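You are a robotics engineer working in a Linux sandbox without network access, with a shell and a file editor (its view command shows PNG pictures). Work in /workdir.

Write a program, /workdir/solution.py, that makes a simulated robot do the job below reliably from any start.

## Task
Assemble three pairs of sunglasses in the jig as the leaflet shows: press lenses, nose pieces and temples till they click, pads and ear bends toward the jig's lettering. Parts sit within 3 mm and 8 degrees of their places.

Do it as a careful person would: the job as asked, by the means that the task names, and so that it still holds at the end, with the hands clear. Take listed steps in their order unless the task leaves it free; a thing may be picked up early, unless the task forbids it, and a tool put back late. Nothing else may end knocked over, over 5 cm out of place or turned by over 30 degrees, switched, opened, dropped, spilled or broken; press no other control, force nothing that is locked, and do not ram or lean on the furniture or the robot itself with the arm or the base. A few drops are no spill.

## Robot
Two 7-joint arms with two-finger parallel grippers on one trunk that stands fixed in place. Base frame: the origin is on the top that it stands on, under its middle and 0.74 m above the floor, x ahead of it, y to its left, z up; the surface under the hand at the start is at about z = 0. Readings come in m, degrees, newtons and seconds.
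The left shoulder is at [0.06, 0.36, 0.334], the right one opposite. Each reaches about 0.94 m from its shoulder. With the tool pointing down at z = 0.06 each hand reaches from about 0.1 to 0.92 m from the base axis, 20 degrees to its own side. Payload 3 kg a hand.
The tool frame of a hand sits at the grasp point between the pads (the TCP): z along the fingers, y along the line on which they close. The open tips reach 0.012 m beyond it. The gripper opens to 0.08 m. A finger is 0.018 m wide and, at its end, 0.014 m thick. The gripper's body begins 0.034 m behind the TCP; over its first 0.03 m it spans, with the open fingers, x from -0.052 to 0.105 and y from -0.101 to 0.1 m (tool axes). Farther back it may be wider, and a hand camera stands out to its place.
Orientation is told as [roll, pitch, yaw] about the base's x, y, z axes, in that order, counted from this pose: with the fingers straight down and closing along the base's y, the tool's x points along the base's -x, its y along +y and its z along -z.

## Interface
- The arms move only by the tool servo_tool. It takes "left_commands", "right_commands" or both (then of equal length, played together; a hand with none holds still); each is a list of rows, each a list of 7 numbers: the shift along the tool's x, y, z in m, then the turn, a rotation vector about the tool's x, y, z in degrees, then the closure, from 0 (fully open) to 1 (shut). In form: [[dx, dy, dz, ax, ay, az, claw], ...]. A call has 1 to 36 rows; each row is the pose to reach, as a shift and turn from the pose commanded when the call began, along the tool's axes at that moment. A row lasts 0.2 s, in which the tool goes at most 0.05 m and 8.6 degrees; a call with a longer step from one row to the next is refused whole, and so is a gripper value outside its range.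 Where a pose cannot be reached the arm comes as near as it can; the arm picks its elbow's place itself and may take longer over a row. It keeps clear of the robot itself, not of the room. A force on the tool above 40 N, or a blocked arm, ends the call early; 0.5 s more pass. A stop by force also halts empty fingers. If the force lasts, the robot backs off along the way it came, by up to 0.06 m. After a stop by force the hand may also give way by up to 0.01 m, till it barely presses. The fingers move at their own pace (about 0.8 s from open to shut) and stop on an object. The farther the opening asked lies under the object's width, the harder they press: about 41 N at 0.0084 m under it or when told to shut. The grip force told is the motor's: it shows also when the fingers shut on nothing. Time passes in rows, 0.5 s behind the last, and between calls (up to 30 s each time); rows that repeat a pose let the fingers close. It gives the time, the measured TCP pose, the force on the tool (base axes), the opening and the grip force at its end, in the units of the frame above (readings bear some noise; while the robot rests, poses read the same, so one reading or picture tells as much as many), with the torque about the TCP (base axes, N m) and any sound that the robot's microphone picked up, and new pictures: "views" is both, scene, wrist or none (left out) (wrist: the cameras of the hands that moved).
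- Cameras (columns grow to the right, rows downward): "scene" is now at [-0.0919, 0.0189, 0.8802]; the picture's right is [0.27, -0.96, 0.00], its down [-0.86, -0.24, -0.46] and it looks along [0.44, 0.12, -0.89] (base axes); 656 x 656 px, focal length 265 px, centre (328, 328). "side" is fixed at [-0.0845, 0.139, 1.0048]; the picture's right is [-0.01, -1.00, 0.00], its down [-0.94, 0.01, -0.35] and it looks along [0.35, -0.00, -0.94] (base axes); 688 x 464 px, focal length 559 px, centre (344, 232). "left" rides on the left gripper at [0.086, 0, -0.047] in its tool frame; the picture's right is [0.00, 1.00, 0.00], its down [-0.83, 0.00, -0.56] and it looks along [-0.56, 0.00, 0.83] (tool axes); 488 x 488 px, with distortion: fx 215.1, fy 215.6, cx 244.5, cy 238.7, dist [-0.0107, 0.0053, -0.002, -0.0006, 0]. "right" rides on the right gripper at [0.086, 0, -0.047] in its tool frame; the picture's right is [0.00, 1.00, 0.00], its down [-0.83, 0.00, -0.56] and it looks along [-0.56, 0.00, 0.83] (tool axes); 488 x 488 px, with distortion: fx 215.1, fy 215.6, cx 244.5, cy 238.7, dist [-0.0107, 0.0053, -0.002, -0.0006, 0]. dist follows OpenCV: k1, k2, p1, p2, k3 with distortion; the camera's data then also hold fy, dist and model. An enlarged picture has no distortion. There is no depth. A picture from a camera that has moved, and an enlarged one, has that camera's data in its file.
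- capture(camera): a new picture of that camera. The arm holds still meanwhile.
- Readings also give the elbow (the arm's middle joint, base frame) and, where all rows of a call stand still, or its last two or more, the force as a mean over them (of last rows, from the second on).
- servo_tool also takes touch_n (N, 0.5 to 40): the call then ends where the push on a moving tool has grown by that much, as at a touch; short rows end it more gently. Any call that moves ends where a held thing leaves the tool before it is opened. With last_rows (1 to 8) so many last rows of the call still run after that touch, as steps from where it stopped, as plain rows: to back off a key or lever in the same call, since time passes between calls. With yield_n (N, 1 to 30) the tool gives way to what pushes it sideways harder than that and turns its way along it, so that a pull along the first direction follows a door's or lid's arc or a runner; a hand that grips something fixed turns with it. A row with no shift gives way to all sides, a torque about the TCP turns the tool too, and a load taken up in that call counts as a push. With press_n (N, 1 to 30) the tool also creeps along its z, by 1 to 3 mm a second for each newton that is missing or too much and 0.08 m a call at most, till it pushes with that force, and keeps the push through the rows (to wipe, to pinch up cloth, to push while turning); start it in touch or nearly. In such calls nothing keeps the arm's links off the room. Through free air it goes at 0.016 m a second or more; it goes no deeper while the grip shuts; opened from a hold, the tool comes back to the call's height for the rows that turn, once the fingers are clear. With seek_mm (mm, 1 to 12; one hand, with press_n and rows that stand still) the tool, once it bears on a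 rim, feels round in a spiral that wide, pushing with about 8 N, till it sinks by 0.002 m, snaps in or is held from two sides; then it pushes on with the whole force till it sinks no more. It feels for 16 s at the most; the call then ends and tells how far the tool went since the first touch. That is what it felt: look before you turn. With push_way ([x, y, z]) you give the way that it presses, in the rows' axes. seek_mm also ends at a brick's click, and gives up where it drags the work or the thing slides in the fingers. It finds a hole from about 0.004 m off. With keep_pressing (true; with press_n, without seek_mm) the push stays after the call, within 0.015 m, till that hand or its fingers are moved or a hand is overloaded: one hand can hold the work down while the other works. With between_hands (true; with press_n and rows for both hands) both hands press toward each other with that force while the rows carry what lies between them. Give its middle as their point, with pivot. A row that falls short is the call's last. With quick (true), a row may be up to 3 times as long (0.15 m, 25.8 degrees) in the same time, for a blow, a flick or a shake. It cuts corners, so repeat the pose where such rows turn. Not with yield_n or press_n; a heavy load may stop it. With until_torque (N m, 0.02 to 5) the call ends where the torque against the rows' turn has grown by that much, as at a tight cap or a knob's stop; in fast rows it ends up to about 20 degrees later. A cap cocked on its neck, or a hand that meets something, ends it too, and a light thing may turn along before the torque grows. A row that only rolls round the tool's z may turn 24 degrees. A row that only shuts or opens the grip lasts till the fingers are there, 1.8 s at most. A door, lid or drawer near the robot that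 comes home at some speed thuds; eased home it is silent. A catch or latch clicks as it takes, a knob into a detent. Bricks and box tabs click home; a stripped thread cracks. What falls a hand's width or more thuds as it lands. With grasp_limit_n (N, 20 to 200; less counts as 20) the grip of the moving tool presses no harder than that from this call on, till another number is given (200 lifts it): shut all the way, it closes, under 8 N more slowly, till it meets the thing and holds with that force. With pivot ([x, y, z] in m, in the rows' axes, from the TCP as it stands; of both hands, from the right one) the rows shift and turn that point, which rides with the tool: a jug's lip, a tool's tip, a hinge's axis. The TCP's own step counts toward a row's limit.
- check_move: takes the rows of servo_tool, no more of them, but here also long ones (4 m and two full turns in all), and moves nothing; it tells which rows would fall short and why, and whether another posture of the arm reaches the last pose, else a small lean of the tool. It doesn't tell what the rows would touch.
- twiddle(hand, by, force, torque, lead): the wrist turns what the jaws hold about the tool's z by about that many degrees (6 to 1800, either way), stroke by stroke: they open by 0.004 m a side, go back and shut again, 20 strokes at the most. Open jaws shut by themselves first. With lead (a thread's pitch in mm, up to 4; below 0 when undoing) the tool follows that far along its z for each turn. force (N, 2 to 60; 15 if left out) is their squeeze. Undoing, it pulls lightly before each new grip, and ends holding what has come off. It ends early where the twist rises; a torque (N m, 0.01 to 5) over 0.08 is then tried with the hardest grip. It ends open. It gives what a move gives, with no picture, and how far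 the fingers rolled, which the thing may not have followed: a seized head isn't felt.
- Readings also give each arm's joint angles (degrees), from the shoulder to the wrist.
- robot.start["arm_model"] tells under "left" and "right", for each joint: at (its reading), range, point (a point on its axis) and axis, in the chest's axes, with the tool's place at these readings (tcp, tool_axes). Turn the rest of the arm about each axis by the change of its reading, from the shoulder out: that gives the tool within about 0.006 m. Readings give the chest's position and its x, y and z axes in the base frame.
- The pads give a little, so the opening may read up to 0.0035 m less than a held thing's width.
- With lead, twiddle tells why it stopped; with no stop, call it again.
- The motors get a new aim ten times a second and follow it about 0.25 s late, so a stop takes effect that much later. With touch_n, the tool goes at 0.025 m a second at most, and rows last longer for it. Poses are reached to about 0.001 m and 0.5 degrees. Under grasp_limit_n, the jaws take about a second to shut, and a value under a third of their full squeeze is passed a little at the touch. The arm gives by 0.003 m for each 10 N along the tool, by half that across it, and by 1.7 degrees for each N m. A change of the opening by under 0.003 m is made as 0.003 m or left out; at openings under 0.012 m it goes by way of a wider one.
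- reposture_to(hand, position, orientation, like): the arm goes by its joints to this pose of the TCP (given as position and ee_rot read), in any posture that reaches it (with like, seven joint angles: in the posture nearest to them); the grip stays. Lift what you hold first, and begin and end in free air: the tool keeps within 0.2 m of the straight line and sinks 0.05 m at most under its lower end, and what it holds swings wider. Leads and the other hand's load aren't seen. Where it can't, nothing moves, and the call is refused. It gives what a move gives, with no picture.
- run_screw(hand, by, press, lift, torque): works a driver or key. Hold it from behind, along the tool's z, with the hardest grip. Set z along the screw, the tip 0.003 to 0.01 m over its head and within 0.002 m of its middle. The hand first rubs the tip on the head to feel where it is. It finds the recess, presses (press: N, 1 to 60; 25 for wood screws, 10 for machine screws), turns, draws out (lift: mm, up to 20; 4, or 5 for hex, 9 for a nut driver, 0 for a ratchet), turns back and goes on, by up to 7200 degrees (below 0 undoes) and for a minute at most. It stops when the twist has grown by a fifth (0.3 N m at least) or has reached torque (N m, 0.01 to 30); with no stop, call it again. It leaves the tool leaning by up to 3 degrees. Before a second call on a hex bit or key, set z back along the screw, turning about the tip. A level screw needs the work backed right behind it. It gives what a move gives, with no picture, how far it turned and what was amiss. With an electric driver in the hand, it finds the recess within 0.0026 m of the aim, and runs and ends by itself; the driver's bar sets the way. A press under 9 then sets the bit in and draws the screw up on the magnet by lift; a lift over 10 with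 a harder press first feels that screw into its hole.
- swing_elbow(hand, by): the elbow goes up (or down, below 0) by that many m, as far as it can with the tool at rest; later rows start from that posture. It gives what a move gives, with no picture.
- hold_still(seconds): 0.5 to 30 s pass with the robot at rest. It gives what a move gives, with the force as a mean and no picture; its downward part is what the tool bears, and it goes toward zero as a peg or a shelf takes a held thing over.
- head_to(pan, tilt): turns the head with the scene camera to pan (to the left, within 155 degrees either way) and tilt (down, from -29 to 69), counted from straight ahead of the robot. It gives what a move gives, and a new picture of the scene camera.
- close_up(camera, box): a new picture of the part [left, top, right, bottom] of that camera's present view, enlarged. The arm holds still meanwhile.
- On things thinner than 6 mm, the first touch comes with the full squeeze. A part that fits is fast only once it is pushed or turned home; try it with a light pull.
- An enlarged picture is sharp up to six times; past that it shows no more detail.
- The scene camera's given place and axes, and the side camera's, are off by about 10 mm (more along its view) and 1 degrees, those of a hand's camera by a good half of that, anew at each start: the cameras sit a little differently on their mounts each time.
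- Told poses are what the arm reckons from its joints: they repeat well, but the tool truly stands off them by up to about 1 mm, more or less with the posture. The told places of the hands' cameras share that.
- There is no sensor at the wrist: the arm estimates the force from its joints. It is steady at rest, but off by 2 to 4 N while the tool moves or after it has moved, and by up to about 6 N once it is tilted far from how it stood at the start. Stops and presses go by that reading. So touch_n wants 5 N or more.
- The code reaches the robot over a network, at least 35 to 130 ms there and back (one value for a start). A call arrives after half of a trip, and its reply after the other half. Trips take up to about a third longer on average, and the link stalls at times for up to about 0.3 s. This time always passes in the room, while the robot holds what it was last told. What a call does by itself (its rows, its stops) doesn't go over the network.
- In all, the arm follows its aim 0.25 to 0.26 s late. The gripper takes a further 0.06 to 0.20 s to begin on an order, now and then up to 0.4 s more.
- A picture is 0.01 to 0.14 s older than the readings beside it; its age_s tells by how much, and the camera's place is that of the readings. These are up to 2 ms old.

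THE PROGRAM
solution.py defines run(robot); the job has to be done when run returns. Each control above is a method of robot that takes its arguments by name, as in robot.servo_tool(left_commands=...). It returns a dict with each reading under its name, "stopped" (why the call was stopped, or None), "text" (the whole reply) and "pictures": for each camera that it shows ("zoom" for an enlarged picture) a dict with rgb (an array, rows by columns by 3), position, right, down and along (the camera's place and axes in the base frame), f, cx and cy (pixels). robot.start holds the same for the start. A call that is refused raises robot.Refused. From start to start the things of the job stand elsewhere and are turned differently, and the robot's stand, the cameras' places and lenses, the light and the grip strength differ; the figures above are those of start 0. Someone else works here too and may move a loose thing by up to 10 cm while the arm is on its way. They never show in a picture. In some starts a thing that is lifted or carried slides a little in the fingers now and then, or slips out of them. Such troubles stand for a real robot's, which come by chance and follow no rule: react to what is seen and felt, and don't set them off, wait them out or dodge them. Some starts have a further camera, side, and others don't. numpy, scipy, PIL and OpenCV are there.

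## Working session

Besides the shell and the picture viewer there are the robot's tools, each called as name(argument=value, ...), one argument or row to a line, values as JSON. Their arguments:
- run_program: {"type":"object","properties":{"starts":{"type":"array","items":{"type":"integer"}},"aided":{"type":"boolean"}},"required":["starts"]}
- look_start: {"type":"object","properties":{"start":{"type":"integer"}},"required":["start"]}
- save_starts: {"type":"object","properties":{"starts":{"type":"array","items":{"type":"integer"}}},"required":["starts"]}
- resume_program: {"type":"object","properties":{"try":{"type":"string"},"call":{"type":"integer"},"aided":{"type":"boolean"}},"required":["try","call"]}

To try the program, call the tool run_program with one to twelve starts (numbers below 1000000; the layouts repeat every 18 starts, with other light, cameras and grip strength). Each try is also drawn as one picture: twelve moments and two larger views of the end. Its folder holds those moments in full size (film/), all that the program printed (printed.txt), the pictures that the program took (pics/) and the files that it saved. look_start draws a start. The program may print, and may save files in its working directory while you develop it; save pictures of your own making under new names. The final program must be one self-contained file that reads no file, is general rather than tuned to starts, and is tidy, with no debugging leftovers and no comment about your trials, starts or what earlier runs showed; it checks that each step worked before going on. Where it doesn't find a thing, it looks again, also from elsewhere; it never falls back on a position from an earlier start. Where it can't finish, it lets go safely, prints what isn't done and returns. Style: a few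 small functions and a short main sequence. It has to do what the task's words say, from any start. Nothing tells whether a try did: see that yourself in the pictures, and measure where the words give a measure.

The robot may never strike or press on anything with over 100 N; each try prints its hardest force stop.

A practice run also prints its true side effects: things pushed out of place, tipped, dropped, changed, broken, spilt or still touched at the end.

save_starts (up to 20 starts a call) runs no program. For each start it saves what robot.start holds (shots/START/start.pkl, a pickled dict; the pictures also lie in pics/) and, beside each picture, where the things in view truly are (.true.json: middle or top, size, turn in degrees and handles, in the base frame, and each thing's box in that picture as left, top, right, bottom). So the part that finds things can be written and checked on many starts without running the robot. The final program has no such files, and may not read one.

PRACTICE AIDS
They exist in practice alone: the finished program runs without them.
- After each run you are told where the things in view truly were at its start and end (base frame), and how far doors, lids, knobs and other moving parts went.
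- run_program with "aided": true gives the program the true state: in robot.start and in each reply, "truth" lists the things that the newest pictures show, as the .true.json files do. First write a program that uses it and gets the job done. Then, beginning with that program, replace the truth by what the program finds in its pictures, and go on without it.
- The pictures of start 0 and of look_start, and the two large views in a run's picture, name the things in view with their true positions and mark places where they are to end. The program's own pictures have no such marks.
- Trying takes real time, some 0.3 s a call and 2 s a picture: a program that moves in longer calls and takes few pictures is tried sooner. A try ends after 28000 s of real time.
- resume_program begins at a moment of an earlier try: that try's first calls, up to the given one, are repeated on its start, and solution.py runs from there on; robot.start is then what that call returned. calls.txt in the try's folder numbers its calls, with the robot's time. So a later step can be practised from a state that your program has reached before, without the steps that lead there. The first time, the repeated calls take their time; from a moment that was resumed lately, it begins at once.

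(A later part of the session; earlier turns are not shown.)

View /workdir/tmp/a.png

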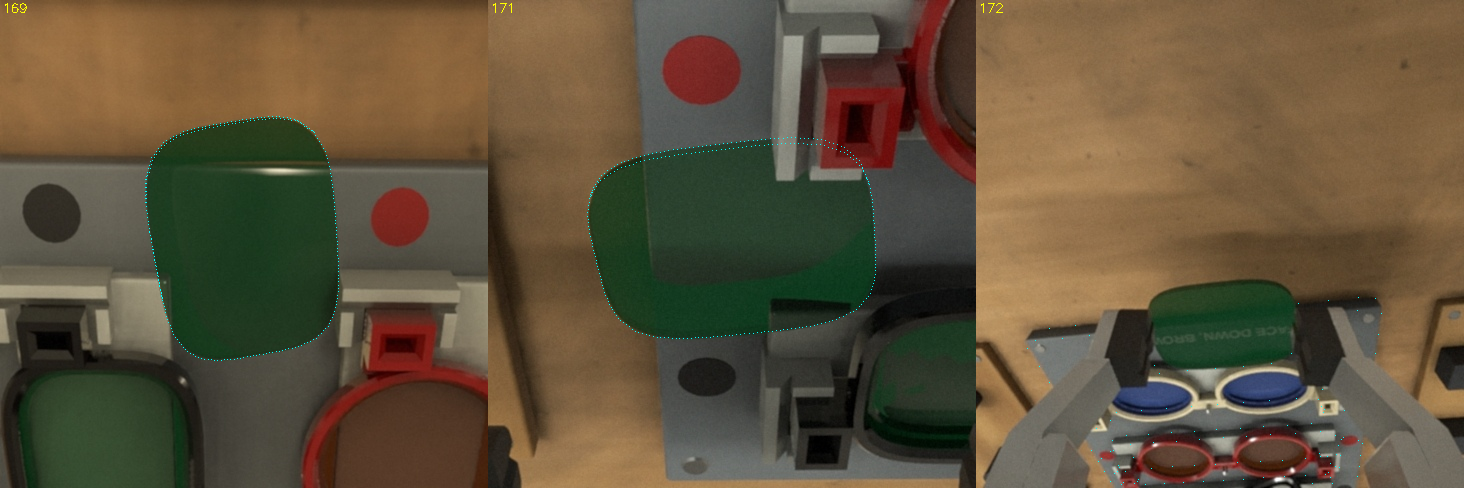

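```bash
cd /workdir && wc -l src/*.py && cat src/80_job.py
```

```text
   86 src/10_geometry.py
  167 src/20_shapes.py
  243 src/30_vision.py
  186 src/40_parts.py
  229 src/50_arm.py
  166 src/60_plan.py
  211 src/70_cell.py
  533 src/80_job.py
 1821 total
# ---------------------------------------------------------------- taking and placing

Pick = namedtuple('Pick', 'twin grip stop')
Way = namedtuple('Way', 'grip goal stop')
ABOVE, BACK, ALOFT = shift(z=5), shift(z=-60), shift(420, 0, 480)


def approach_with(room, pose, kind, grip, joints_before):
    return room.approach(pose, hand_boxes(grip.width, grip.opening), joints_before, kind.box, pose @ inv(grip.pose))


def spares_palm(kind, grip):
    return clearance(ALOFT @ [grip.pose], hand_boxes(0, 0)[:5], apply(ALOFT, kind.cloud))[0] > 0


def can_pass(grip, second):
    """Tells whether a second hand can come to a gripped part, and the first one leave it, without their touching."""
    pose, steps = inv(grip.pose) @ second.pose, np.linspace(np.eye(4), BACK, 5)
    return all(clearance(ALOFT @ poses, hand_boxes(second.width, second.opening),
                         apply(ALOFT, hand_cloud(round(grip.width), round(grip.opening), step)), 7).min() > 6
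               for poses, step in ((pose[None], 15), (pose @ steps, 5), (inv(steps) @ pose, 5)))


class Move:
    """Plans how to bring a part to one of some poses, with one of some leans. A rough move may let it turn."""

    def __init__(self, cell, part, goals, leans, costs=0, rough=False):
        self.cell, self.part, self.kind, self.goals, self.leans, self.rough = cell, part, part.kind, goals, leans, rough
        self.costs = costs + norm(twist(leans), axis=1)[:, None] / 8
        self.room, self.seconds = cache(lambda arm: cell.room(arm, part)), cache(self.second_grips)

    def ends(self, arm, grip):
        """The goals tipped by each lean of the hand, as low as before, and rough costs of them."""
        tipped = self.goals @ (grip.pose @ self.leans @ inv(grip.pose))[:, None]
        tipped[..., 2, 3] += lowest(self.goals, self.kind.hull) - lowest(tipped, self.kind.hull)
        costs = self.costs + reach_estimate(arm, tipped @ grip.pose) + (np.inf if grip.rough > self.rough else 0)
        return costs.ravel(), tipped.reshape(-1, 4, 4)

    def way(self, arm, grip, joints_before):
        """The cheapest (cost, Way) on which an arm sets the part down."""
        def price(goal):
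            offer = approach_with(self.room(arm), above @ goal @ grip.pose, self.kind, grip, joints_before)
            return offer and (offer[0], Way(grip, goal, offer[1]))

        above = shift(z=2 * (self.part is arm.held)) @ ABOVE
        costs, goals = self.ends(arm, grip)
        return cheapest([(costs[k], [goals[k]]) for k in np.argsort(costs)[:40]], price, 2)

    def may_pass(self):
        return self.part.pose[2, 2] < .5 and self.kind is not NOSE and not self.rough

    def second_grips(self, arm):
        """The (cost, Way) pairs that an arm has if the part is passed to it, the cheapest first."""
        offers = [self.way(arm, grip, arm.parked) for grip in self.kind.grips if spares_palm(self.kind, grip)]
        return sorted([(6 + cost + way.grip.cost, way) for cost, way in filter(None, offers)], key=first)

    def onward(self, arm, grip, joints_before):
        """The cheapest (cost, Way) from a grip. A part that is not upright may go by the other hand."""
        offer = self.way(arm, grip, joints_before)
        if not offer and self.may_pass():
            offer = next((offer for offer in self.seconds(self.cell.other(arm)) if can_pass(grip, offer[1].grip)), None)
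        return offer

    def pick(self):
        """The best way to take the part for this move, or None."""
        def hope(arm, grip):
            passes = self.seconds(self.cell.other(arm))[:1] if self.may_pass() else []
            return min([self.ends(arm, grip)[0].min(), *map(first, passes)])

        def price(arm, twin, grip):
            start = approach_with(self.room(arm), part.pose @ twin @ grip.pose, kind, grip, arm.joints)
            end = start and spares_palm(kind, grip) and self.onward(arm, grip, start[1].joints)
            return end and (start[0] + end[0] - hope(arm, grip), Pick(twin, grip, start[1]))

        part, kind = self.part, self.kind
        rough = part.rough_grips() if self.rough or self.may_pass() else []
        choices = product(self.cell.arms, [*product(kind.twins, kind.grips), *product([np.eye(4)], rough)])
        options = [(grip.cost + self.cell.switch_cost(arm) + reach_estimate(arm, part.pose @ twin @ grip.pose), (arm, twin, grip))
                   for arm, (twin, grip) in choices]
        best = cheapest([(cost + hope(arm, grip), (arm, twin, grip)) for cost, (arm, twin, grip) in options if cost < np.inf],
                        price, 6)


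def spot(cell, arm, part, spread, blockers):
    """The pose of a part as it is seen from just before it, or None. In the hand's shadow its edges have to do."""
    kind, grain = part.kind, max(part.kind.grain, .35)
    picture = arm.snap(part.middle(), kind.shape.radius + 15, [*cell.blockers(part), *blockers])
    pose = fit(kind.shape, part.pose, [picture], spread, grain)
    mark = max(merit(kind, pose, [picture]), support(kind.shape, pose, picture, grain) / 3.5)
    return pose if mark > kind.sure / 2 and norm(apply(pose, kind.shape.middle) - part.middle()) < 3.5 * spread[0] else None


def close_on(arm, part, grip, goal):
    """Shuts the fingers on a part, near the tool pose of a grip. Tells whether they hold it."""
    arm.jaws(0, grasp_limit_n=part.kind.force)
    if -max(2.5, grip.width / (3 if grip.rough else 4.5)) < arm.width - grip.width < 2.5:
        x, _, z = place(inv(goal) @ arm.pose)
        arm.held, arm.grip = part, grip._replace(pose=grip.pose @ shift(x, 0, z), width=arm.width)
        part.was_held = True
    return bool(arm.held)


def take(cell, part, pick):
    """Grips a part and lifts it. A lens lies lower if it is upside down."""
    arm, grip = pick.stop.arm, pick.grip
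    cell.go(pick.stop)
    arm.jaws(grip.opening)
    if (pose := spot(cell, arm, part, (1, 1, .5, .5, .5, 1.5, 0), [])) is None:
        raise Gone(part, 'is no longer where it was')
    goal, deeper = pose @ pick.twin @ grip.pose, 1.2 * part.may_be_flipped()
    if arm.lower(shift(z=-deeper) @ goal) > part.kind.slack + deeper or not close_on(arm, part, grip, goal):
        arm.failures.append(goal)
        arm.release(grip.opening)
    arm.rise(pick.stop.hover[2, 3])
    if not arm.held:
        raise Mishap(f'the fingers missed a {part.kind.name}')


def let_go(arm, stop):
    """Opens the fingers and rises. A part that clings to a pad is taken down again and peeled off."""
    low, cloud = arm.pose, arm.held.cloud() if arm.held else None
    for _ in range(4):
        arm.release(arm.grip.opening)
        arm.rise(stop.hover[2, 3])
        if cloud is None or clearance(arm.pose[None], hand_boxes(0, 0), cloud)[0] < 1:
            return
        arm.jaws(0)
        if arm.width < 1.5:
            return
        arm.lower(low)
        arm.release(arm.width + 6)
        arm.play(low @ shift(z=2) @ turns('z', (8, 15, 8, 0, -8, -15, -8, 0)))


def seeming_shift(shape, pose, picture):
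    """How far off a thing seems in a picture, as a motion in the base frame. It is nothing where it is unclear."""
    grain = .55 if shape is JIG else .3
    seen = fit(shape, pose, [picture], (1.2, 1.2, .5, .15, .15, .3, 0), grain)
    return seen @ inv(pose) if support(shape, seen, picture, grain) > .3 else np.eye(4)


def measure_hold(arm, others=()):
    """Finds how the held part lies in the fingers."""
    part, kind = arm.held, arm.held.kind
    pictures = [arm.snap(part.middle(), kind.shape.radius + 8), *others]
    poses = [fit(kind.shape, part.pose, pictures, spread, kind.grain / 1.5, arm.grip.pose)
             for spread in ((1, .5, .5, .4, 1.5, 1, 0), (3, .5, 3, 1.5, 8, 2, 0))]
    marks = [merit(kind, pose, pictures) for pose in poses]
    part.pose = poses[int(marks[1] > 1.15 * marks[0] + .03)]
    arm.grip = arm.grip._replace(pose=inv(part.pose) @ arm.pose)


def line_up(cell, goal):
    """Measures the held part, and the jig or a lens's front, from above a goal. Returns the goal as found.

    A temple is also seen from the side."""
    arm, part, others = cell.arm, cell.arm.held, []
    fronts = [(front.kind.shape, front.pose) for front in cell.parts if front.seat and front.kind in FRONT.values()
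              and part.kind in LENS.values() and norm(place(front.pose - goal)) < 40]
    picture = arm.snap(place(goal), 115, [*cell.blockers(), (part.kind.shape, part.pose)])
    error = seeming_shift(*[*fronts, (JIG, cell.jig)][0], picture)
    if part.stands():
        with suppress(Mishap):
            others.append(cell.glance(place(part.pose), 115, arm.pose[:3, 1]))
            others[0].camera = error @ inv(seeming_shift(JIG, cell.jig, others[0])) @ others[0].camera
    if not arm.grip.rough:
        measure_hold(arm, others)
    return error @ goal


def check_side(cell):
    """Holds a lens edge-on before the parked hand's camera, where its bow tells which way up it is."""
    arm, other, lens = cell.arm, cell.other(cell.arm), cell.arm.held
    shown = frame(place(other.pose @ other.camera)) @ turn('yz', 29, -45 * np.sign(other.base[1])) @ shift(400)
    poses = [pose for pose in shown @ yaws(90) @ arm.grip.pose if abs(pose[:3, 1] @ shown[:3, 0]) < .5]
    offer = cheapest([(reach_estimate(arm, pose), (pose, pose, arm.joints)) for pose in poses], cell.room(arm).posture)
    if not offer:
        raise Mishap(f'a {lens.kind.name} cannot be shown to the camera')
    cell.go(offer[1])
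    bows = []
    for tilt in turns('y', range(-9, 10, 3)):
        arm.glide(shown @ tilt @ inv(shown) @ offer[1].pose)
        picture = other.snap(lens.middle(), 40, [arm.outline()])
        pose = fit(lens.kind.shape, lens.pose, [picture], (1.5, 1.5, 1.5, 2, 2, 1, 0), .25)
        bows.append(bow(picture, frame(place(pose), shown[:3, :3]), .75 * arm.width / 2))
    lens.may_have_tumbled = False
    arm.grip = arm.grip._replace(pose=lens.kind.flips[int(min(bows)[1] < 0)] @ arm.grip.pose)
    lens.pose = arm.pose @ inv(arm.grip.pose)


def meeting(cell, second):
    """Stops high above the table at which the idle hand comes to a second grip on the held part."""
    arms, grips = (cell.arm, cell.other(cell.arm)), np.array([cell.arm.grip.pose, second.pose])
    rooms = [cell.room(arm, cell.arm.held) for arm in arms]
    across = Rotation.align_vectors([(0, -arms[0].base[1], 0)], [grips[0, :3, 2] - grips[1, :3, 2]])[0].as_matrix()
    grips = frame(axes=across) @ shift(*-place(grips).mean(0)) @ grips

    def price(poses):
        offers = [room.posture(pose, pose @ BACK, room.arm.joints) for room, pose in zip(rooms, poses)]
        return all(offers) and (sum(map(first, offers)), [stop for _, stop in offers])

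    options = [ALOFT @ roll @ grips for roll in turns('y', range(0, 360, 20))]
    if offer := cheapest([(2 * poses[:, 2, 2].sum(), [poses]) for poses in options], price, 18):
        return offer[1]
    raise Mishap('the hands cannot meet')


def hand_over(cell, second):
    """Passes the held part to the other hand."""
    part, (giving, taking) = cell.arm.held, meeting(cell, second)
    giver, taker = giving.arm, taking.arm
    cell.go(giving)
    giver.glide(giving.pose)
    measure_hold(giver)
    try:
        taker.jaws(second.opening)
        travel(taking, cell.room(taker))
        pose = spot(cell, taker, part, (2, 2, 2, 1, 1, 1, 0), [giver.outline()])
        if pose is None or np.abs(twist(inv(taking.pose) @ pose @ second.pose)).max() > 10:
            raise Mishap(f'a {part.kind.name} has turned in the fingers')
        if taker.glide(pose @ second.pose, 3, touch_n=8)['stopped'] or not close_on(taker, part, second, pose @ second.pose):
            raise Mishap(f'a {part.kind.name} could not be passed on')
        cell.arm, giver.held = taker, None
    finally:
        idle = cell.other(cell.arm)
        idle.release(giver.grip.opening if idle is giver else second.opening)
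        idle.glide(idle.aim @ BACK, 4)
        cell.park(idle)


def set_on(cell, way, gap):
    """Lowers the held part until it touches within a gap above its goal. Returns the stop that served."""
    arm, kind, (_, goal, stop) = cell.arm, cell.arm.held.kind, way
    cell.go(stop)
    for _ in range(3):
        pose = line_up(cell, goal) @ arm.grip.pose
        if np.abs(twist(inv(stop.pose) @ ABOVE @ pose)).max() > 8:
            if not (offer := approach_with(cell.room(arm), ABOVE @ pose, kind, arm.grip, arm.joints)):
                break
            cell.go(stop := offer[1])
            continue
        try:
            if arm.lower(shift(z=-2) @ pose) < gap + 2:
                return stop
        except Gone as gone:
            if gone.part.pose[2, 3] - goal[2, 3] < gap and not gone.part.stands():
                return stop
            raise
        arm.rise(stop.hover[2, 3])
    arm.failures.append(stop.pose)
    raise Mishap(f'a {kind.name} does not go down')


def deliver(move, gap):
    """Brings the held part to a goal of a move, in this hand or the other. Returns the stop at which it touches."""
    cell = move.cell
    offer = move.onward(cell.arm, cell.arm.grip, cell.arm.joints)
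    if not offer:
        raise Mishap(f'a {move.kind.name} cannot be set down as it is held')
    if offer[1].stop.arm is not cell.arm:
        hand_over(cell, offer[1].grip)
    cell.arm.snapped = False
    return set_on(cell, offer[1], gap)


def ground_plan(cell, part, height):
    """The places of all that reaches above a height round a part, to be searched."""
    points = np.vstack([cell.room(arm, part).points for arm in cell.arms])
    return KDTree(points[(points[:, 2] > height) & (points[:, 2] < 200), :2])


def site_costs(cell, part, middles):
    """How awkward some places would be for a part: far off, hard to reach, hemmed in or no change. Chance varies retries."""
    costs = (1, .5) @ np.sort([reach_estimate(arm, frame(middles) @ DOWN) for arm in cell.arms], 0)
    for height, wanted, weight in ((0, 60, 1.5), (10, 55, 4), (40, 150, 6)):
        costs += weight * np.maximum(0, 1 - ground_plan(cell, part, height).query(middles[:, :2])[0] / wanted)
    distances = norm(middles - part.middle(), axis=1)
    return costs + distances / 500 + 3 * (distances < 80) + rng.random(len(costs)) * max(0, part.tries - 1)


def move_aside(cell, part):
    """A move to a free place on the table, as upright as can be and leaning no more than lets the part fall into place."""
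    kind, low, chosen = part.kind, ground_plan(cell, part, 0), []
    leans = np.array([0, *np.outer((10, 20, 30, 40, 55), (-1, 1)).flat])
    spots = cell.jig @ [shift(x, y) @ yaw for x, y, yaw in product(range(-245, 240, 40), range(-380, 500, 40), yaws(45))]
    for rest in kind.rests:
        lying = rest @ shift(*-kind.shape.middle)
        x, y, z = apply(lying, kind.cloud).T
        steadiness = max(0, np.degrees(np.arctan(min(np.ptp(x), np.ptp(y)) / 2 / (z.mean() - z.min()))) - 5)
        goals = spots @ shift(z=-z.min()) @ lying
        goals = goals[low.query(apply(goals, kind.cloud[::15])[..., :2], distance_upper_bound=30)[0].min(1) > 28]
        costs = site_costs(cell, part, apply(goals, kind.shape.middle)[:, 0]) + angle(rest[:3, 2], UP) / 6
        chosen += [(goals[k], np.where(abs(leans) > steadiness, np.inf, costs[k])) for k in np.argsort(costs)[:48]]
    goals, costs = map(np.array, zip(*chosen))
    return Move(cell, part, goals, turns('y', leans), costs.T, True)


def set_aside(cell, part):
    """Moves a part to a free place from where it is easy to take."""
    move = move_aside(cell, part)
    if not (pick := move.pick()):
        return nudge(cell, part)
    take(cell, part, pick)
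    let_go(cell.arm, deliver(move, 8))


def fingertips(cell, point, tilts):
    """Yields (cost, arm, pose) for the ways to bring shut fingertips down on a point."""
    leaning = np.array([turn('y', tilt) @ DOWN @ shift(5.5 * np.sign(tilt), 0, -12) for tilt in tilts])
    poses = frame(point, level(cell.arm.aim @ DOWN, 0)[:3, :3]) @ np.vstack(np.array(yaws(30))[:, None] @ leaning)
    for arm in cell.arms:
        costs = angle(-poses[:, :3, 2], UP) / 8 + norm(twist(inv(arm.pose) @ poses)[:, 3:], axis=1) / 100
        costs += cell.switch_cost(arm) + reach_estimate(arm, poses)
        yield from ((cost, arm, pose) for cost, pose in zip(costs, poses) if cost < np.inf)


def press_home(cell, part, spot):
    """Presses on a part with the shut fingertips, above a spot. Tells whether it clicked."""
    room = cache(lambda arm: cell.room(arm, part))
    ways = fingertips(cell, spot + UP * part.kind.cloud[:, 2].max(), range(-30, 31, 15))
    offer = cheapest([(cost, (arm, ABOVE @ pose)) for cost, arm, pose in ways],
                     lambda arm, pose: room(arm).approach(pose, hand_boxes(0, 0), arm.joints))
    if not offer:
        raise Mishap(f'a {part.kind.name} cannot be pressed where it lies')
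    stop, arm = offer[1], offer[1].arm
    arm.jaws(0)
    cell.go(stop)
    arm.snapped = False
    if arm.lower(shift(z=-7) @ stop.pose) > 5.7 or not arm.press():
        arm.failures.append(stop.pose)
    arm.rise(stop.hover[2, 3])
    return arm.snapped


def strokes(cell, part):
    """Yields (cost, start, way) for fingertips that shove a part a short way, where nothing holds it back."""
    cloud, others = part.cloud(), [(other.kind.shape, other.pose) for other in cell.parts if other is not part]
    heights, low = relief([(STATION, cell.jig), *cell.blockers(part), *others]), cloud[:, 2].min()
    ways = np.vstack([oval(0, 0, 0, length, length, count=18) for length in (40, 65)])
    for way, cost in zip(ways, site_costs(cell, part, part.middle() + ways)):
        gaps = heights(cloud + np.linspace(0, way, 25)[:, None]).min(1)
        for height in np.linspace(low + 1, cloud[:, 2].max() - 2.5, 4) if gaps.min() > gaps[0] - 1 else []:
            rear = min(cloud[cloud[:, 2] > height + 1.5], key=way.dot)
            aside = abs(np.cross(unit(way), rear - part.middle())[2])
            start = np.r_[rear[:2], height] - 17 * unit(way) + rng.uniform(-7, 7) * np.cross(UP, unit(way))
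            yield cost + aside / 10 + (height - low) / 15, start, way + 5 * unit(way)


def nudge(cell, part):
    """Shoves a part that cannot be gripped where it lies."""
    room, hand = cache(cell.room), hand_boxes(0, 0)
    others = room(cell.arm, part).points
    others = others[norm(others - part.middle(), axis=1) < 300]

    def price(arm, pose, way):
        poses = frame(np.linspace(0, way, 8)) @ pose
        if clearance(poses, hand[5:], others, 1).min() > .5 and clearance(poses, hand[:5], others, 1).min() > .5:
            offer = room(arm).approach(pose, hand, arm.joints)
            return offer and room(arm, part).approach(poses[-1], hand, arm.joints) and (offer[0], (offer[1], way))

    offer = cheapest([(cost + more, (arm, pose, way)) for cost, start, way in strokes(cell, part)
                      for more, arm, pose in fingertips(cell, start, range(-45, 46, 15))], price)
    if not offer:
        raise Mishap(f'a {part.kind.name} cannot be moved from where it lies')
    stop, way = offer[1]
    stop.arm.jaws(0)
    cell.go(stop)
    stop.arm.failures.append(stop.pose)
    if stop.arm.lower(stop.pose) < 2:
        stop.arm.glide(frame(way) @ stop.pose, 3, touch_n=10)
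        part.pose = frame(.85 * place(stop.arm.pose - stop.pose)) @ part.pose
    stop.arm.rise(stop.hover[2, 3])


# ---------------------------------------------------------------- the job

def seat_pose(cell, seat):
    return cell.jig @ shift(*seat.place)


def loose(cell, kind=None):
    return [part for part in cell.parts if kind in (part.kind, None) and not part.seat]


def in_the_way(cell, part, goal, margin=5):
    """The loose parts that lie on a part, or within a margin of where it is to go. A front would wall small ones in."""
    here, there = KDTree(part.cloud()[:, :2]), KDTree(apply(goal, part.kind.cloud)[:, :2])

    def hinders(other):
        points = other.cloud()
        gaps, nearest = here.query(points[:, :2])
        covers = (gaps < 1.5).any() and np.median((points[:, 2] - part.cloud()[nearest, 2])[gaps < 1.5]) > 0
        walled = part.kind in FRONT.values() and other.kind not in FRONT.values()
        return there.query(points[:, :2])[0].min() < margin + 15 * walled or covers and not part.stands()

    return [other for other in loose(cell) if other is not part and not other.stands() and hinders(other)]


def misfit(part, goal):
    """How far any point of a part is from where it would be at a pose."""
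    return min(norm(apply(part.pose @ twin, part.kind.cloud) - apply(goal, part.kind.cloud), axis=1).max()
               for twin in part.kind.twins)


def lies_at(part, goal):
    """Tells whether a part lies on its seat. Nothing but its placing sets which way a nose piece points."""
    return misfit(part, goal) < 3.5 and (part.kind is not NOSE or abs(twist(inv(goal) @ part.pose)[5]) < 4.5)


def measure(cell, part):
    if not part.stands() and not cell.inspect(part):
        raise Gone(part, 'is no longer where it was')


def make_fast(cell, part, seat):
    """Checks a front in its nest, or presses another part until it clicks. One that will not may be upside down."""
    goal = seat_pose(cell, seat)
    if not (part.kind in LENS.values() and press_home(cell, part, place(goal))):
        measure(cell, part)
        if not lies_at(part, goal):
            raise Mishap(f'a {part.kind.name} does not lie on its seat')
        if part.kind not in FRONT.values() and not any(press_home(cell, part, place(goal)) for _ in range(2)):
            part.pose = part.pose @ NOSE.flips[part.kind is NOSE]
            raise Mishap(f'a {part.kind.name} did not click')
    part.pose, part.seat = goal, seat


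def insert(cell, part, seat, move, pick):
    """Carries a part to its seat and makes it fast."""
    take(cell, part, pick)
    if part.may_be_flipped():
        check_side(cell)
    stop, arm = deliver(move, part.kind.gap), cell.arm
    if part.stands() and not arm.press():
        arm.rise(stop.hover[2, 3])
        raise Mishap(f'a {part.kind.name} did not click')
    let_go(arm, stop)
    if arm.snapped and part.kind not in FRONT.values():
        part.pose, part.seat = seat_pose(cell, seat), seat
    else:
        make_fast(cell, part, seat)


def work_on(cell, seat):
    """Fills a seat, or does what has to be done before it can be filled."""
    if all(part.is_doubtful() for part in loose(cell, seat.kind)):
        cell.search()
    if not loose(cell, seat.kind):
        raise Mishap(f'a {seat.kind.name} was not found')
    goal = seat_pose(cell, seat)
    part = min(loose(cell, seat.kind),
               key=lambda part: (misfit(part, goal) > 10, part.tries // 2, len(in_the_way(cell, part, goal))))
    part.tries += 1
    hindrances = in_the_way(cell, part, goal)
    if not hindrances:
        measure(cell, part)
        if lies_at(part, goal) and part.tries % 2:
            return make_fast(cell, part, seat)
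        move = Move(cell, part, goal[None], turns('x', part.kind.leans))
        if pick := move.pick():
            return insert(cell, part, seat, move, pick)
        hindrances = (in_the_way(cell, part, part.pose, 15), in_the_way(cell, part, goal, 30), [])[part.tries % 3]
    if hindrances:
        part = min(hindrances, key=lambda other: other.tries)
        part.tries += 1
        measure(cell, part)
    set_aside(cell, part)


def free_hand(cell, at_once):
    """Lays the held part in a free place, or as a last resort straight down."""
    arm = cell.arm
    if at_once:
        stop = Stop(arm, arm.pose, arm.pose, arm.joints)
        arm.lower(shift(z=-arm.held.cloud()[:, 2].min()) @ arm.pose)
    else:
        stop = deliver(move_aside(cell, arm.held), 8)
    let_go(arm, stop)


def recover(cell, mishap):
    """Frees the hand after a mishap, and looks for a part that has gone."""
    for attempt in range(8):
        try:
            cell.arm.rise(cell.arm.pose[2, 3] + 20)
            if cell.arm.held:
                free_hand(cell, attempt > 2)
            break
        except Mishap as further:
            mishap = further
    if isinstance(mishap, Gone):
        cell.parts.remove(mishap.part)
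        with suppress(Mishap):
            cell.search(mishap.part.middle())


def open_seats(cell, seats):
    return [seat for seat in seats if seat not in [part.seat for part in cell.parts]]


def do_step(cell, seats):
    """Fills the seats of one of the leaflet's steps, those first that nothing is in the way of."""
    tries = Counter()

    def trouble(seat):
        goal = seat_pose(cell, seat)
        return tries[seat] // 3 + min([len(in_the_way(cell, part, goal)) for part in loose(cell, seat.kind)], default=9)

    while open_seats(cell, seats):
        seat = min(open_seats(cell, seats), key=trouble)
        tries[seat] += 1 if loose(cell, seat.kind) else 6
        if tries[seat] > 24:
            raise Mishap(f'gave up on a {seat.kind.name}')
        try:
            work_on(cell, seat)
        except Mishap as mishap:
            print(f'Trying again: {mishap}.')
            recover(cell, mishap)


def run(robot):
    cell = Cell(robot)
    try:
        cell.prepare()
        for seats in STEPS:
            do_step(cell, seats)
    except Mishap as mishap:
        print(f'Stopped: {mishap}.')
    undone = [f'{seat.kind.name} of the {seat.colour} pair' for seats in STEPS for seat in open_seats(cell, seats)]
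    print('Not done: ' + ', '.join(undone) if undone else 'All three pairs are assembled.')
    with suppress(Mishap):
        cell.park(cell.arm)
```

```bash
cd /workdir && cat src/60_plan.py src/70_cell.py
```

```text
# ---------------------------------------------------------------- planning

Stop = namedtuple('Stop', 'arm pose hover joints')
CORNERS = np.indices((2, 2, 2)).reshape(3, -1).T
PALM = np.vstack([low + CORNERS[1::2] * (high - low) for low, high in hand_boxes(0, 0)[:5]])
KNUCKLES, BERTH = ((0, -62, -70), (0, 62, -70)), 141.5     # the robot keeps these that far from its feet's axes


def clearance(poses, boxes, obstacles, cap=15, table=0):
    """For each pose of some boxes, their distance from the table and from obstacle points, up to a cap."""
    room = np.full(len(poses), float(cap))
    for low, high in boxes:
        corners = apply(poses, low + CORNERS * (high - low)).reshape(len(poses), 8, 3)
        room = np.minimum(room, corners[:, :, 2].min(1) - table)
        near = obstacles
        for axis in (2, 1, 0):
            near = near[(near[:, axis] > corners[..., axis].min() - cap) & (near[:, axis] < corners[..., axis].max() + cap)]
        if len(near):
            beyond = np.abs(apply(shift(*-(low + high) / 2) @ inv(poses), near)) - (high - low) / 2
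            room = np.minimum(room, (norm(np.maximum(beyond, 0), axis=2) + np.minimum(beyond.max(2), 0)).min(1))
    return room


def relief(things):
    """A function that tells how far points lie above the table, or above some (shape, pose) pairs on it."""
    heights = np.zeros((2000, 2000), np.float32)
    triangles = np.vstack([apply(pose, shape.triangles) for shape, pose in things])
    for corners in triangles[np.argsort(triangles[:, :, 2].mean(1))]:
        cv2.fillConvexPoly(heights, np.int32(corners[:, :2] + 1000.5), corners[:, 2].mean())
    heights = cv2.erode(heights, np.ones((5, 5)))
    return lambda points: points[..., 2] - sample(heights, points[..., :2] + 1000)


class Room:
    """The free room round one arm, among obstacle points."""

    def __init__(self, arm, obstacles):
        self.arm, self.points = arm, obstacles
        self.tall = KDTree(obstacles[(obstacles[:, 2] > 23) & (norm(obstacles[:, :2] - arm.base, axis=1) > 105)])

    def around_arm(self, joints):
        """For each row of joint angles, the distance of the elbow, forearm and wrist from everything."""
        bones = self.arm.chain.bones(joints)[:, 5:]
        beside = np.hypot(norm(bones[:, :, :2] - self.arm.base * (1, -1), axis=2), np.maximum(bones[:, :, 2] - 400, 0))
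        return np.min([bones[:, :, 2] - 25, beside - 102, self.tall.query(bones, distance_upper_bound=80)[0]], (0, 2)) - 58

    def around_hand(self, poses, cap=15):
        """For each tool pose, the distance of the hand as it is now, with its load, from everything."""
        arm = self.arm
        room = clearance(poses, hand_boxes(arm.width, arm.width), self.points, cap)
        if arm.held:
            room = np.minimum(room, clearance(poses @ inv(arm.grip.pose), arm.held.kind.box, self.points, cap))
        return room

    def along(self, path):
        """For each row of joint angles, the distances of the hand with its load and of the arm from everything."""
        pieces = np.array_split(self.arm.chain.forward(path)[0], len(path) // 10 + 1)
        return np.c_[np.concatenate([self.around_hand(poses) for poses in pieces]), self.around_arm(path)]

    def posture(self, pose, hover, joints_before):
        """The cheapest (cost, Stop) that lets the arm go straight between a hover pose and a pose."""
        chain = self.arm.chain
        high = chain.postures(hover) if norm(place(pose) - chain.points[0]) < 1000 else []
        if not len(high):
            return None
        low, usable = chain.solve(pose, high)
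        room = self.around_arm(np.vstack([high, low])).reshape(2, -1).min(0)
        usable &= (np.abs(high - low).max(1) < 40) & (room > 0) & (np.maximum(np.abs(high), np.abs(low))[:, 2] < 47)
        costs = (chain.strain(high) + chain.strain(low)) / 2 + np.abs(high - joints_before).max(1) / 300
        costs = np.where(usable, costs + np.maximum(0, 1 - room / 20), np.inf)
        return (costs.min(), Stop(self.arm, pose, hover, high[costs.argmin()])) if usable.any() else None

    def approach(self, pose, hand, joints_before, load=None, load_pose=None):
        """The cheapest (cost, Stop) for coming straight down to a pose with the boxes of a hand and of its load."""
        points = self.points[norm(self.points[:, :2] - place(pose)[:2], axis=1) < 240]
        if clearance(pose[None], hand, points, 1)[0] < .2:
            return None
        line = frame(np.outer(np.arange(8, 210, 8), UP))
        way = room = clearance(line @ pose, hand, points)
        if load is not None:
            overhead = points[points[:, 2] > max(35, place(pose)[2] - 20)]
            way = np.minimum(way, clearance(line @ load_pose, load, overhead, table=-np.inf))
            room = np.minimum(room, clearance(line @ load_pose, load, points))
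        room = np.where(np.minimum.accumulate(way) > .2, room, 0)[4:]
        heights = np.nonzero(room > np.clip(room.max() - 1, 5, 12))[0] + 4
        offer = self.posture(pose, line[heights[0]] @ pose, joints_before) if len(heights) else None
        snugness = 2 - clearance(shift(z=2) @ pose[None], hand, points, 2)[0]
        return offer and (offer[0] + heights[0] / 15 + 1.2 * snugness, offer[1])


def cheapest(options, price, enough=4):
    """Prices (estimate, option) pairs, the most hopeful first. Returns the best (cost, result), or None."""
    offers = []
    for estimate, option in sorted(options, key=first):
        if len(offers) >= enough or estimate >= min(map(first, offers), default=np.inf):
            break
        if offer := price(*option):
            offers.append((estimate + offer[0], offer[1]))
    return min(offers, key=first, default=None)


def reach_estimate(arm, poses):
    """A rough cost of tool poses, from their lean, their distances from the shoulders and the failures near them."""
    bases, ends = arm.base * [(1, 1), (1, -1)], apply(poses, KNUCKLES)
    own, other = (norm(place(poses)[..., :2] - base, axis=-1) for base in bases)
    clear = np.all([(norm(ends[..., :2] - base, axis=-1) > BERTH) | (ends[..., 2] > 450) for base in bases], (0, -1))
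    failures = sum((norm(place(poses - old), axis=-1) < 30) & (norm((poses - old)[..., :3, :3], axis=(-2, -1)) < .4)
                   for old in arm.failures)
    awkward = np.maximum(0, 330 - own) / 50 + np.maximum(0, own - 680) / 80 + np.maximum(0, 300 - other) / 100
    lean = angle(-poses[..., :3, 2], UP)
    usable = clear & (lean < 82) & (lowest(poses, PALM) > 0) & (failures < 2)
    return np.where(usable, lean / 25 + awkward + 3 * failures, np.inf)


def waypoints(route, step):
    """The postures along a route after its first, at most a step apart in each joint but the last."""
    counts = np.ceil(np.abs(np.diff(route, axis=0) * ([1] * 6 + [.6])).max(1) / step + 1e-9).astype(int)
    return np.vstack([np.linspace(a, b, count + 1)[1:] for a, b, count in zip(route, route[1:], counts)])


def stepping_stones(arm, goal):
    """Yields postures to go by on the way to a goal, the plainest first: the way it came is one."""
    def lifted(joints, height):
        pose = arm.chain.forward(joints[None])[0][0]
        return arm.chain.solve(shift(z=max(0, height - pose[2, 3])) @ pose, joints[None], 8)[0][0]

    for height in (100, 160, 230, 320, 420):
        yield from (lifted(joints, height) for joints in (arm.joints, goal, (arm.joints + goal) / 2))
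    yield from arm.trail
    for _ in range(300):
        blend = rng.dirichlet((.5, .5, .2)) @ (arm.joints, goal, arm.parked) + rng.normal(size=7) * rng.uniform(3, 25)
        yield lifted(np.clip(blend, arm.chain.low, arm.chain.high), rng.uniform(50, 400))


def find_route(room, goal, plain=True):
    """A list of postures that leads clear of everything from the arm's present one to a goal, or None."""
    def clear(a, b):
        return all((room.along(waypoints([a, b], step)) > need).all() for step in (8, 1.5))

    start = room.arm.joints
    need = np.minimum(room.along(np.array([start, goal])).min(0) - 3, 10)
    if plain and clear(start, goal):
        return [start, goal]
    trees = [[start]], [[goal]]
    for stone in islice(stepping_stones(room.arm, goal), 0 if plain else 15, None):
        nearest = [sorted(tree, key=lambda path: norm(path[-1] - stone) + 40 * len(path))[:3] for tree in trees]
        links = [next((path + [stone] for path in paths if clear(path[-1], stone)), None) for paths in nearest]
        if all(links):
            return links[0] + links[1][-2::-1]
        for tree, link in zip(trees, links):
            tree += [link] if link else []
    return None


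def travel(stop, room):
    """Takes the arm to the stop's hover pose by a way that is clear of the obstacles."""
    for plain in (True, False, False):
        route = find_route(room, stop.joints, plain)
        if route and all(stop.arm.swing(joints) for joints in waypoints(route, 45)[:-1]):
            if stop.arm.swing(stop.joints, stop.hover):
                stop.arm.trail = [*route[-2::-1], *stop.arm.trail][:12]
                return
    stop.arm.failures.append(stop.pose)
    raise Mishap(f'the {stop.arm.name} arm found no way')


# ---------------------------------------------------------------- looking about

POLE = Shape(solid(lathe(-20, 0, [(75, 0), (75, 900)]))).cloud(15)
SPOTS = [(x, y, 14) for y in range(-375, 376, 150) for x in (-200, -50, 100)]
SPOTS += [(250, y, 14) for y in (375, 225, -225, -375)] + [(x, 510, 14) for x in (-200, -50, 100, 250)]
SPOTS += [(-330, y, 14) for y in range(-375, 511, 150)]


class Cell:
    """The two arms, and what is known of the things before them. One arm works while the other is parked."""

    def __init__(self, robot):
        self.arms = [Arm(robot, name) for name in ('left', 'right')]
        self.arm, self.jig, self.leaflet, self.heights = None, None, None, None
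        self.fixtures, self.parts = np.zeros((0, 3)), []

    def room(self, arm, passed=None):
        """The room that an arm has, once the other one has made way if it can."""
        clouds, other = [part.cloud() for part in self.parts if part not in (passed, arm.held)], self.other(arm)
        body = other.body(other.parked if other is self.arm and other.held in (None, passed) else other.joints)
        return Room(arm, np.vstack([self.fixtures, POLE, *clouds, arm.foot, body]))

    def other(self, arm):
        return self.arms[arm is self.arms[0]]

    def blockers(self, passed=None):
        """The tall things that may hide something, as (shape, pose) pairs."""
        temples = [(part.kind.shape, part.pose) for part in self.parts
                   if part.stands() and part not in (passed, self.arm.held)]
        return [(LEAFLET, self.jig @ self.leaflet), (HOLDERS, self.jig), *temples]

    def park(self, arm):
        travel(Stop(arm, arm.parking, arm.parking, arm.parked), self.room(arm))

    def go(self, stop):
        if self.arm and stop.arm is not self.arm:
            self.park(self.arm)
        self.arm = stop.arm
        travel(stop, self.room(stop.arm))

    def switch_cost(self, arm):
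        return 0 if arm is self.arm else 1.5

    def viewpoint(self, point, radius, distance, slant=0, heading=None, unlike=(), arms=None, turning=150):
        """A stop from which a camera sees a ball: at about a slant and a heading, and unlike some pictures."""
        options, room = [], cache(self.room)
        for arm, yaw, pitch, aside in product(arms or self.arms, yaws(45), (-15, 0, 17, 34), (0, -17, -34)):
            attitude = yaw @ turn('y', pitch) @ DOWN
            camera = attitude @ arm.camera @ arm.mount
            sight = (camera @ turn('x', -aside))[:3, 2]
            pose = frame(point - distance * sight - place(camera)) @ attitude
            if abs(aside) + np.degrees(np.arctan(radius / distance)) < 47:
                cost = sum(8 * np.exp(-(angle(sight, point - place(other.camera)) / 25) ** 2) for other in unlike)
                cost += abs(angle(-sight, UP) - slant) / 20 + norm(twist(inv(arm.pose) @ pose)[3:]) / turning
                cost += 0 if heading is None else angle(sight * (1, 1, 0), heading) / 30 - 4 * sight[2]
                options.append((cost + reach_estimate(arm, pose) + self.switch_cost(arm), (arm, pose)))

        def price(arm, pose):
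            return room(arm).around_hand(pose[None], 30)[0] > 25 and room(arm).posture(pose, pose, arm.joints)

        if offer := cheapest(options, price):
            return offer[1]
        if distance < 450:
            return self.viewpoint(point, radius, 1.25 * distance, slant, heading, unlike, arms, turning)
        raise Mishap('no camera can be brought to a place')

    def look(self, point, radius, distance, passed=None, **wishes):
        """Brings a camera to a ball and takes a picture of it. A view that cannot be reached gives way to another."""
        try:
            self.go(self.viewpoint(point, radius, distance, **wishes))
        except Mishap:
            self.go(self.viewpoint(point, radius, distance, **wishes))
        return self.arm.snap(point, radius, self.blockers(passed))

    def glance(self, point, radius, line):
        """A picture of a ball along a level line, taken by the idle arm while the working one stays."""
        arm = self.other(self.arm)
        heading = line * np.sign(line[:2] @ (point[:2] - arm.base))
        try:
            travel(self.viewpoint(point, radius, 340, 50, heading, arms=[arm]), self.room(arm))
            return arm.snap(point, radius, [*self.blockers(), self.arm.outline()])
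        finally:
            self.park(arm)

    def set_jig(self, pose):
        self.jig, self.heights = pose, relief([(STATION, pose)])
        cloud = np.vstack([STATION.cloud(3), HOLDERS.cloud(3), SURROUNDINGS.cloud(15), apply(self.leaflet, LEAFLET.cloud(6))])
        self.fixtures = apply(pose, cloud[cloud[:, 2] > 1])

    def find_station(self):
        """Finds the jig with its trays, and the leaflet behind it, in views from high up."""
        pictures, found = [], []
        for y in (100, -100, 300, -300):
            point = np.array([430, y, 10])
            self.go(self.viewpoint(point, 500, 550))
            pictures.append(self.arm.snap())
            for pose in matches(STATION, (0, 9), yaws(4), pictures[-1], point, 350, 4)[:3]:
                pose = fit(STATION, pose, pictures[-1:], (6, 6, 6, 1, 1, 2, 6), 2)
                found.append((support(STATION, pose, pictures[-1], 2), pose))
            mark, pose = max(found, key=first)
            if mark > .45 and y < 0:
                break
        if mark < .3:
            raise Mishap('the jig was not found')
        sheets = [fit(SHEET, pose @ shift(x, y), pictures, (8, 15, .1, .1, .1, 3, 0), 2, np.eye(4))
                  for x, y in product((145, 170), range(-140, 141, 35))]
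        sheet = max(sheets, key=lambda sheet: sum(support(SHEET, sheet, picture, 2) for picture in pictures))
        self.leaflet = level(inv(pose) @ sheet, 0)
        self.set_jig(level(pose, 0))
        self.parts = [Part(TEMPLE['cream'], self.jig @ slot, 0) for slot in RACK]

    def calibrate(self, arm):
        """Finds how a hand's camera truly sits, from views of the jig and of the fingers."""
        pictures, views, greys = [], [], []
        while len(views) < 6 and len(pictures) < 9:
            pictures.append(self.look(place(self.jig), 175, 290, slant=30, unlike=pictures, arms=[arm]))
            pose = fit(JIG, self.jig, pictures[-1:], (8, 8, 8, 1, 1, 1, 4), .8)
            pose = polish(JIG, pose, pictures[-1:], (10, 10, 10, 3, 3, 3, 0), .55)
            if support(JIG, pose, pictures[-1], .55) > .5:
                views.append((pictures[-1].camera, pose))
                greys.append(np.median(skin_colours(NESTS, pose, pictures[-1]), 0))
        if len(views) < 4:
            raise Mishap(f'the {arm.name} camera does not show the jig')
        mount, _ = solve_mount(self.jig, views, [])
        arm.jaws(30)
        picture, fingers = arm.snap(place(arm.pose), 30), Shape(*finger_solids(30))
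        picture.camera, picture.blockers = inv(arm.pose) @ picture.camera, []
        pose = fit(fingers, picture.camera @ inv(picture.camera @ mount), [picture], (1, 1, 1, 1, 1, 1, 0), .2)
        pose = polish(fingers, pose, [picture], (5, 5, 5, 2, 2, 2, 0), .15)
        arm.mount, jig = solve_mount(self.jig, views, [(picture.camera, pose)])
        arm.grey = np.median(greys, 0)
        arm.jaws(80)
        self.set_jig(jig)

    def read_rack(self):
        """Tells which temples stand in the rack."""
        middle, pictures = apply(self.jig, HOLDERS.middle + (0, 10, 60))[0], []
        for _ in range(2):
            pictures.append(self.look(middle, 150, 320, slant=45, unlike=pictures))
            pictures[-1].blockers = pictures[-1].blockers[:3]
        self.parts = [part for part in self.parts if part.seat or not part.stands()]
        for slot in RACK:
            pose = fit(TEMPLE['cream'].shape, self.jig @ slot, pictures, (.4, .4, .3, .7, .7, .7, 0), .6, np.eye(4))
            part = max((Part(kind, pose, merit(kind, pose, pictures)) for kind in TEMPLE.values()), key=lambda part: part.merit)
            if part.merit > part.kind.sure / 2:
                self.parts.append(part)

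    def is_known(self, found, passed=None, within=10):
        return any(part.kind is found.kind and part is not passed and norm(part.middle() - found.middle()) < within
                   for part in self.parts)

    def buries(self, part):
        """Tells whether a part would stick in the jig, a tray or the leaflet."""
        x, y, z = apply(inv(self.jig @ self.leaflet), part.cloud()).T
        return np.quantile(self.heights(part.cloud()), .1) < -4.5 or np.mean((abs(y) < 215) & (x > .58 * z)) > .3

    def inspect(self, part):
        """Measures a lying part from two sides. Tells whether it was there."""
        kind, middle, pictures = part.kind, part.middle(), []
        for _ in range(2):
            pictures.append(self.look(middle, kind.shape.radius + 22, 170 + kind.shape.radius, part,
                                      slant=15, unlike=pictures, turning=40 if pictures else 150))
        if kind in LENS.values() and norm(middle - place(self.jig)) < 150:
            pictures += [silhouette(picture, kind.tint) for picture in pictures]
        found = sightings(kind, pictures, middle, 20, 1, [part.pose])
        found = [new for new in found if new.merit > kind.sure and not self.is_known(new, part) and not self.buries(new)]
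        if found:
            gap = self.heights(found[0].cloud()).min()
            part.pose, part.merit = shift(z=-max(gap, -1.5) * (gap < 2.5)) @ found[0].pose, found[0].merit
        return bool(found)

    def missing(self):
        known = [part.kind for part in self.parts if not part.is_doubtful()]
        return [kind for kind in KINDS if known.count(kind) < kind.count]

    def scan(self, spot):
        """Looks for the missing parts round a spot, and more closely at those that are unclear or tilted."""
        picture = self.look(spot, 165, 380)
        for kind in self.missing():
            doubted = []
            for part in sightings(kind, [picture], spot, 80, kind.count):
                fresh = all(norm(part.middle() - middle) > 15 for middle in doubted) and not self.is_known(part)
                if fresh and part.merit > .6 * kind.sure and kind in self.missing():
                    doubted.append(part.middle())
                    plain = part.merit > 1.4 * kind.sure and abs(part.pose[2, 2]) > .95 and not self.buries(part)
                    if plain and not self.is_known(part, within=40) or self.inspect(part):
                        self.parts.append(part)

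    def search(self, near=None, stray=45):
        """Looks over the table, from near a point on, until all parts are known."""
        if set(self.missing()) & set(TEMPLE.values()):
            self.read_rack()
        spots = apply(self.jig @ shift(*rng.uniform(-stray, stray, 2)), SPOTS)
        for spot in spots if near is None else spots[np.argsort(norm(spots - near, axis=1))]:
            if self.missing() and spot[0] > 0:
                with suppress(Mishap):
                    self.scan(spot)

    def prepare(self):
        for arm in self.arms:
            arm.rise(450)
        for arm in self.arms:
            self.park(arm)
        self.find_station()
        for arm in sorted(self.arms, key=self.switch_cost):
            self.calibrate(arm)
        self.search(stray=0)
        for part in self.parts:
            part.may_have_tumbled = False
```

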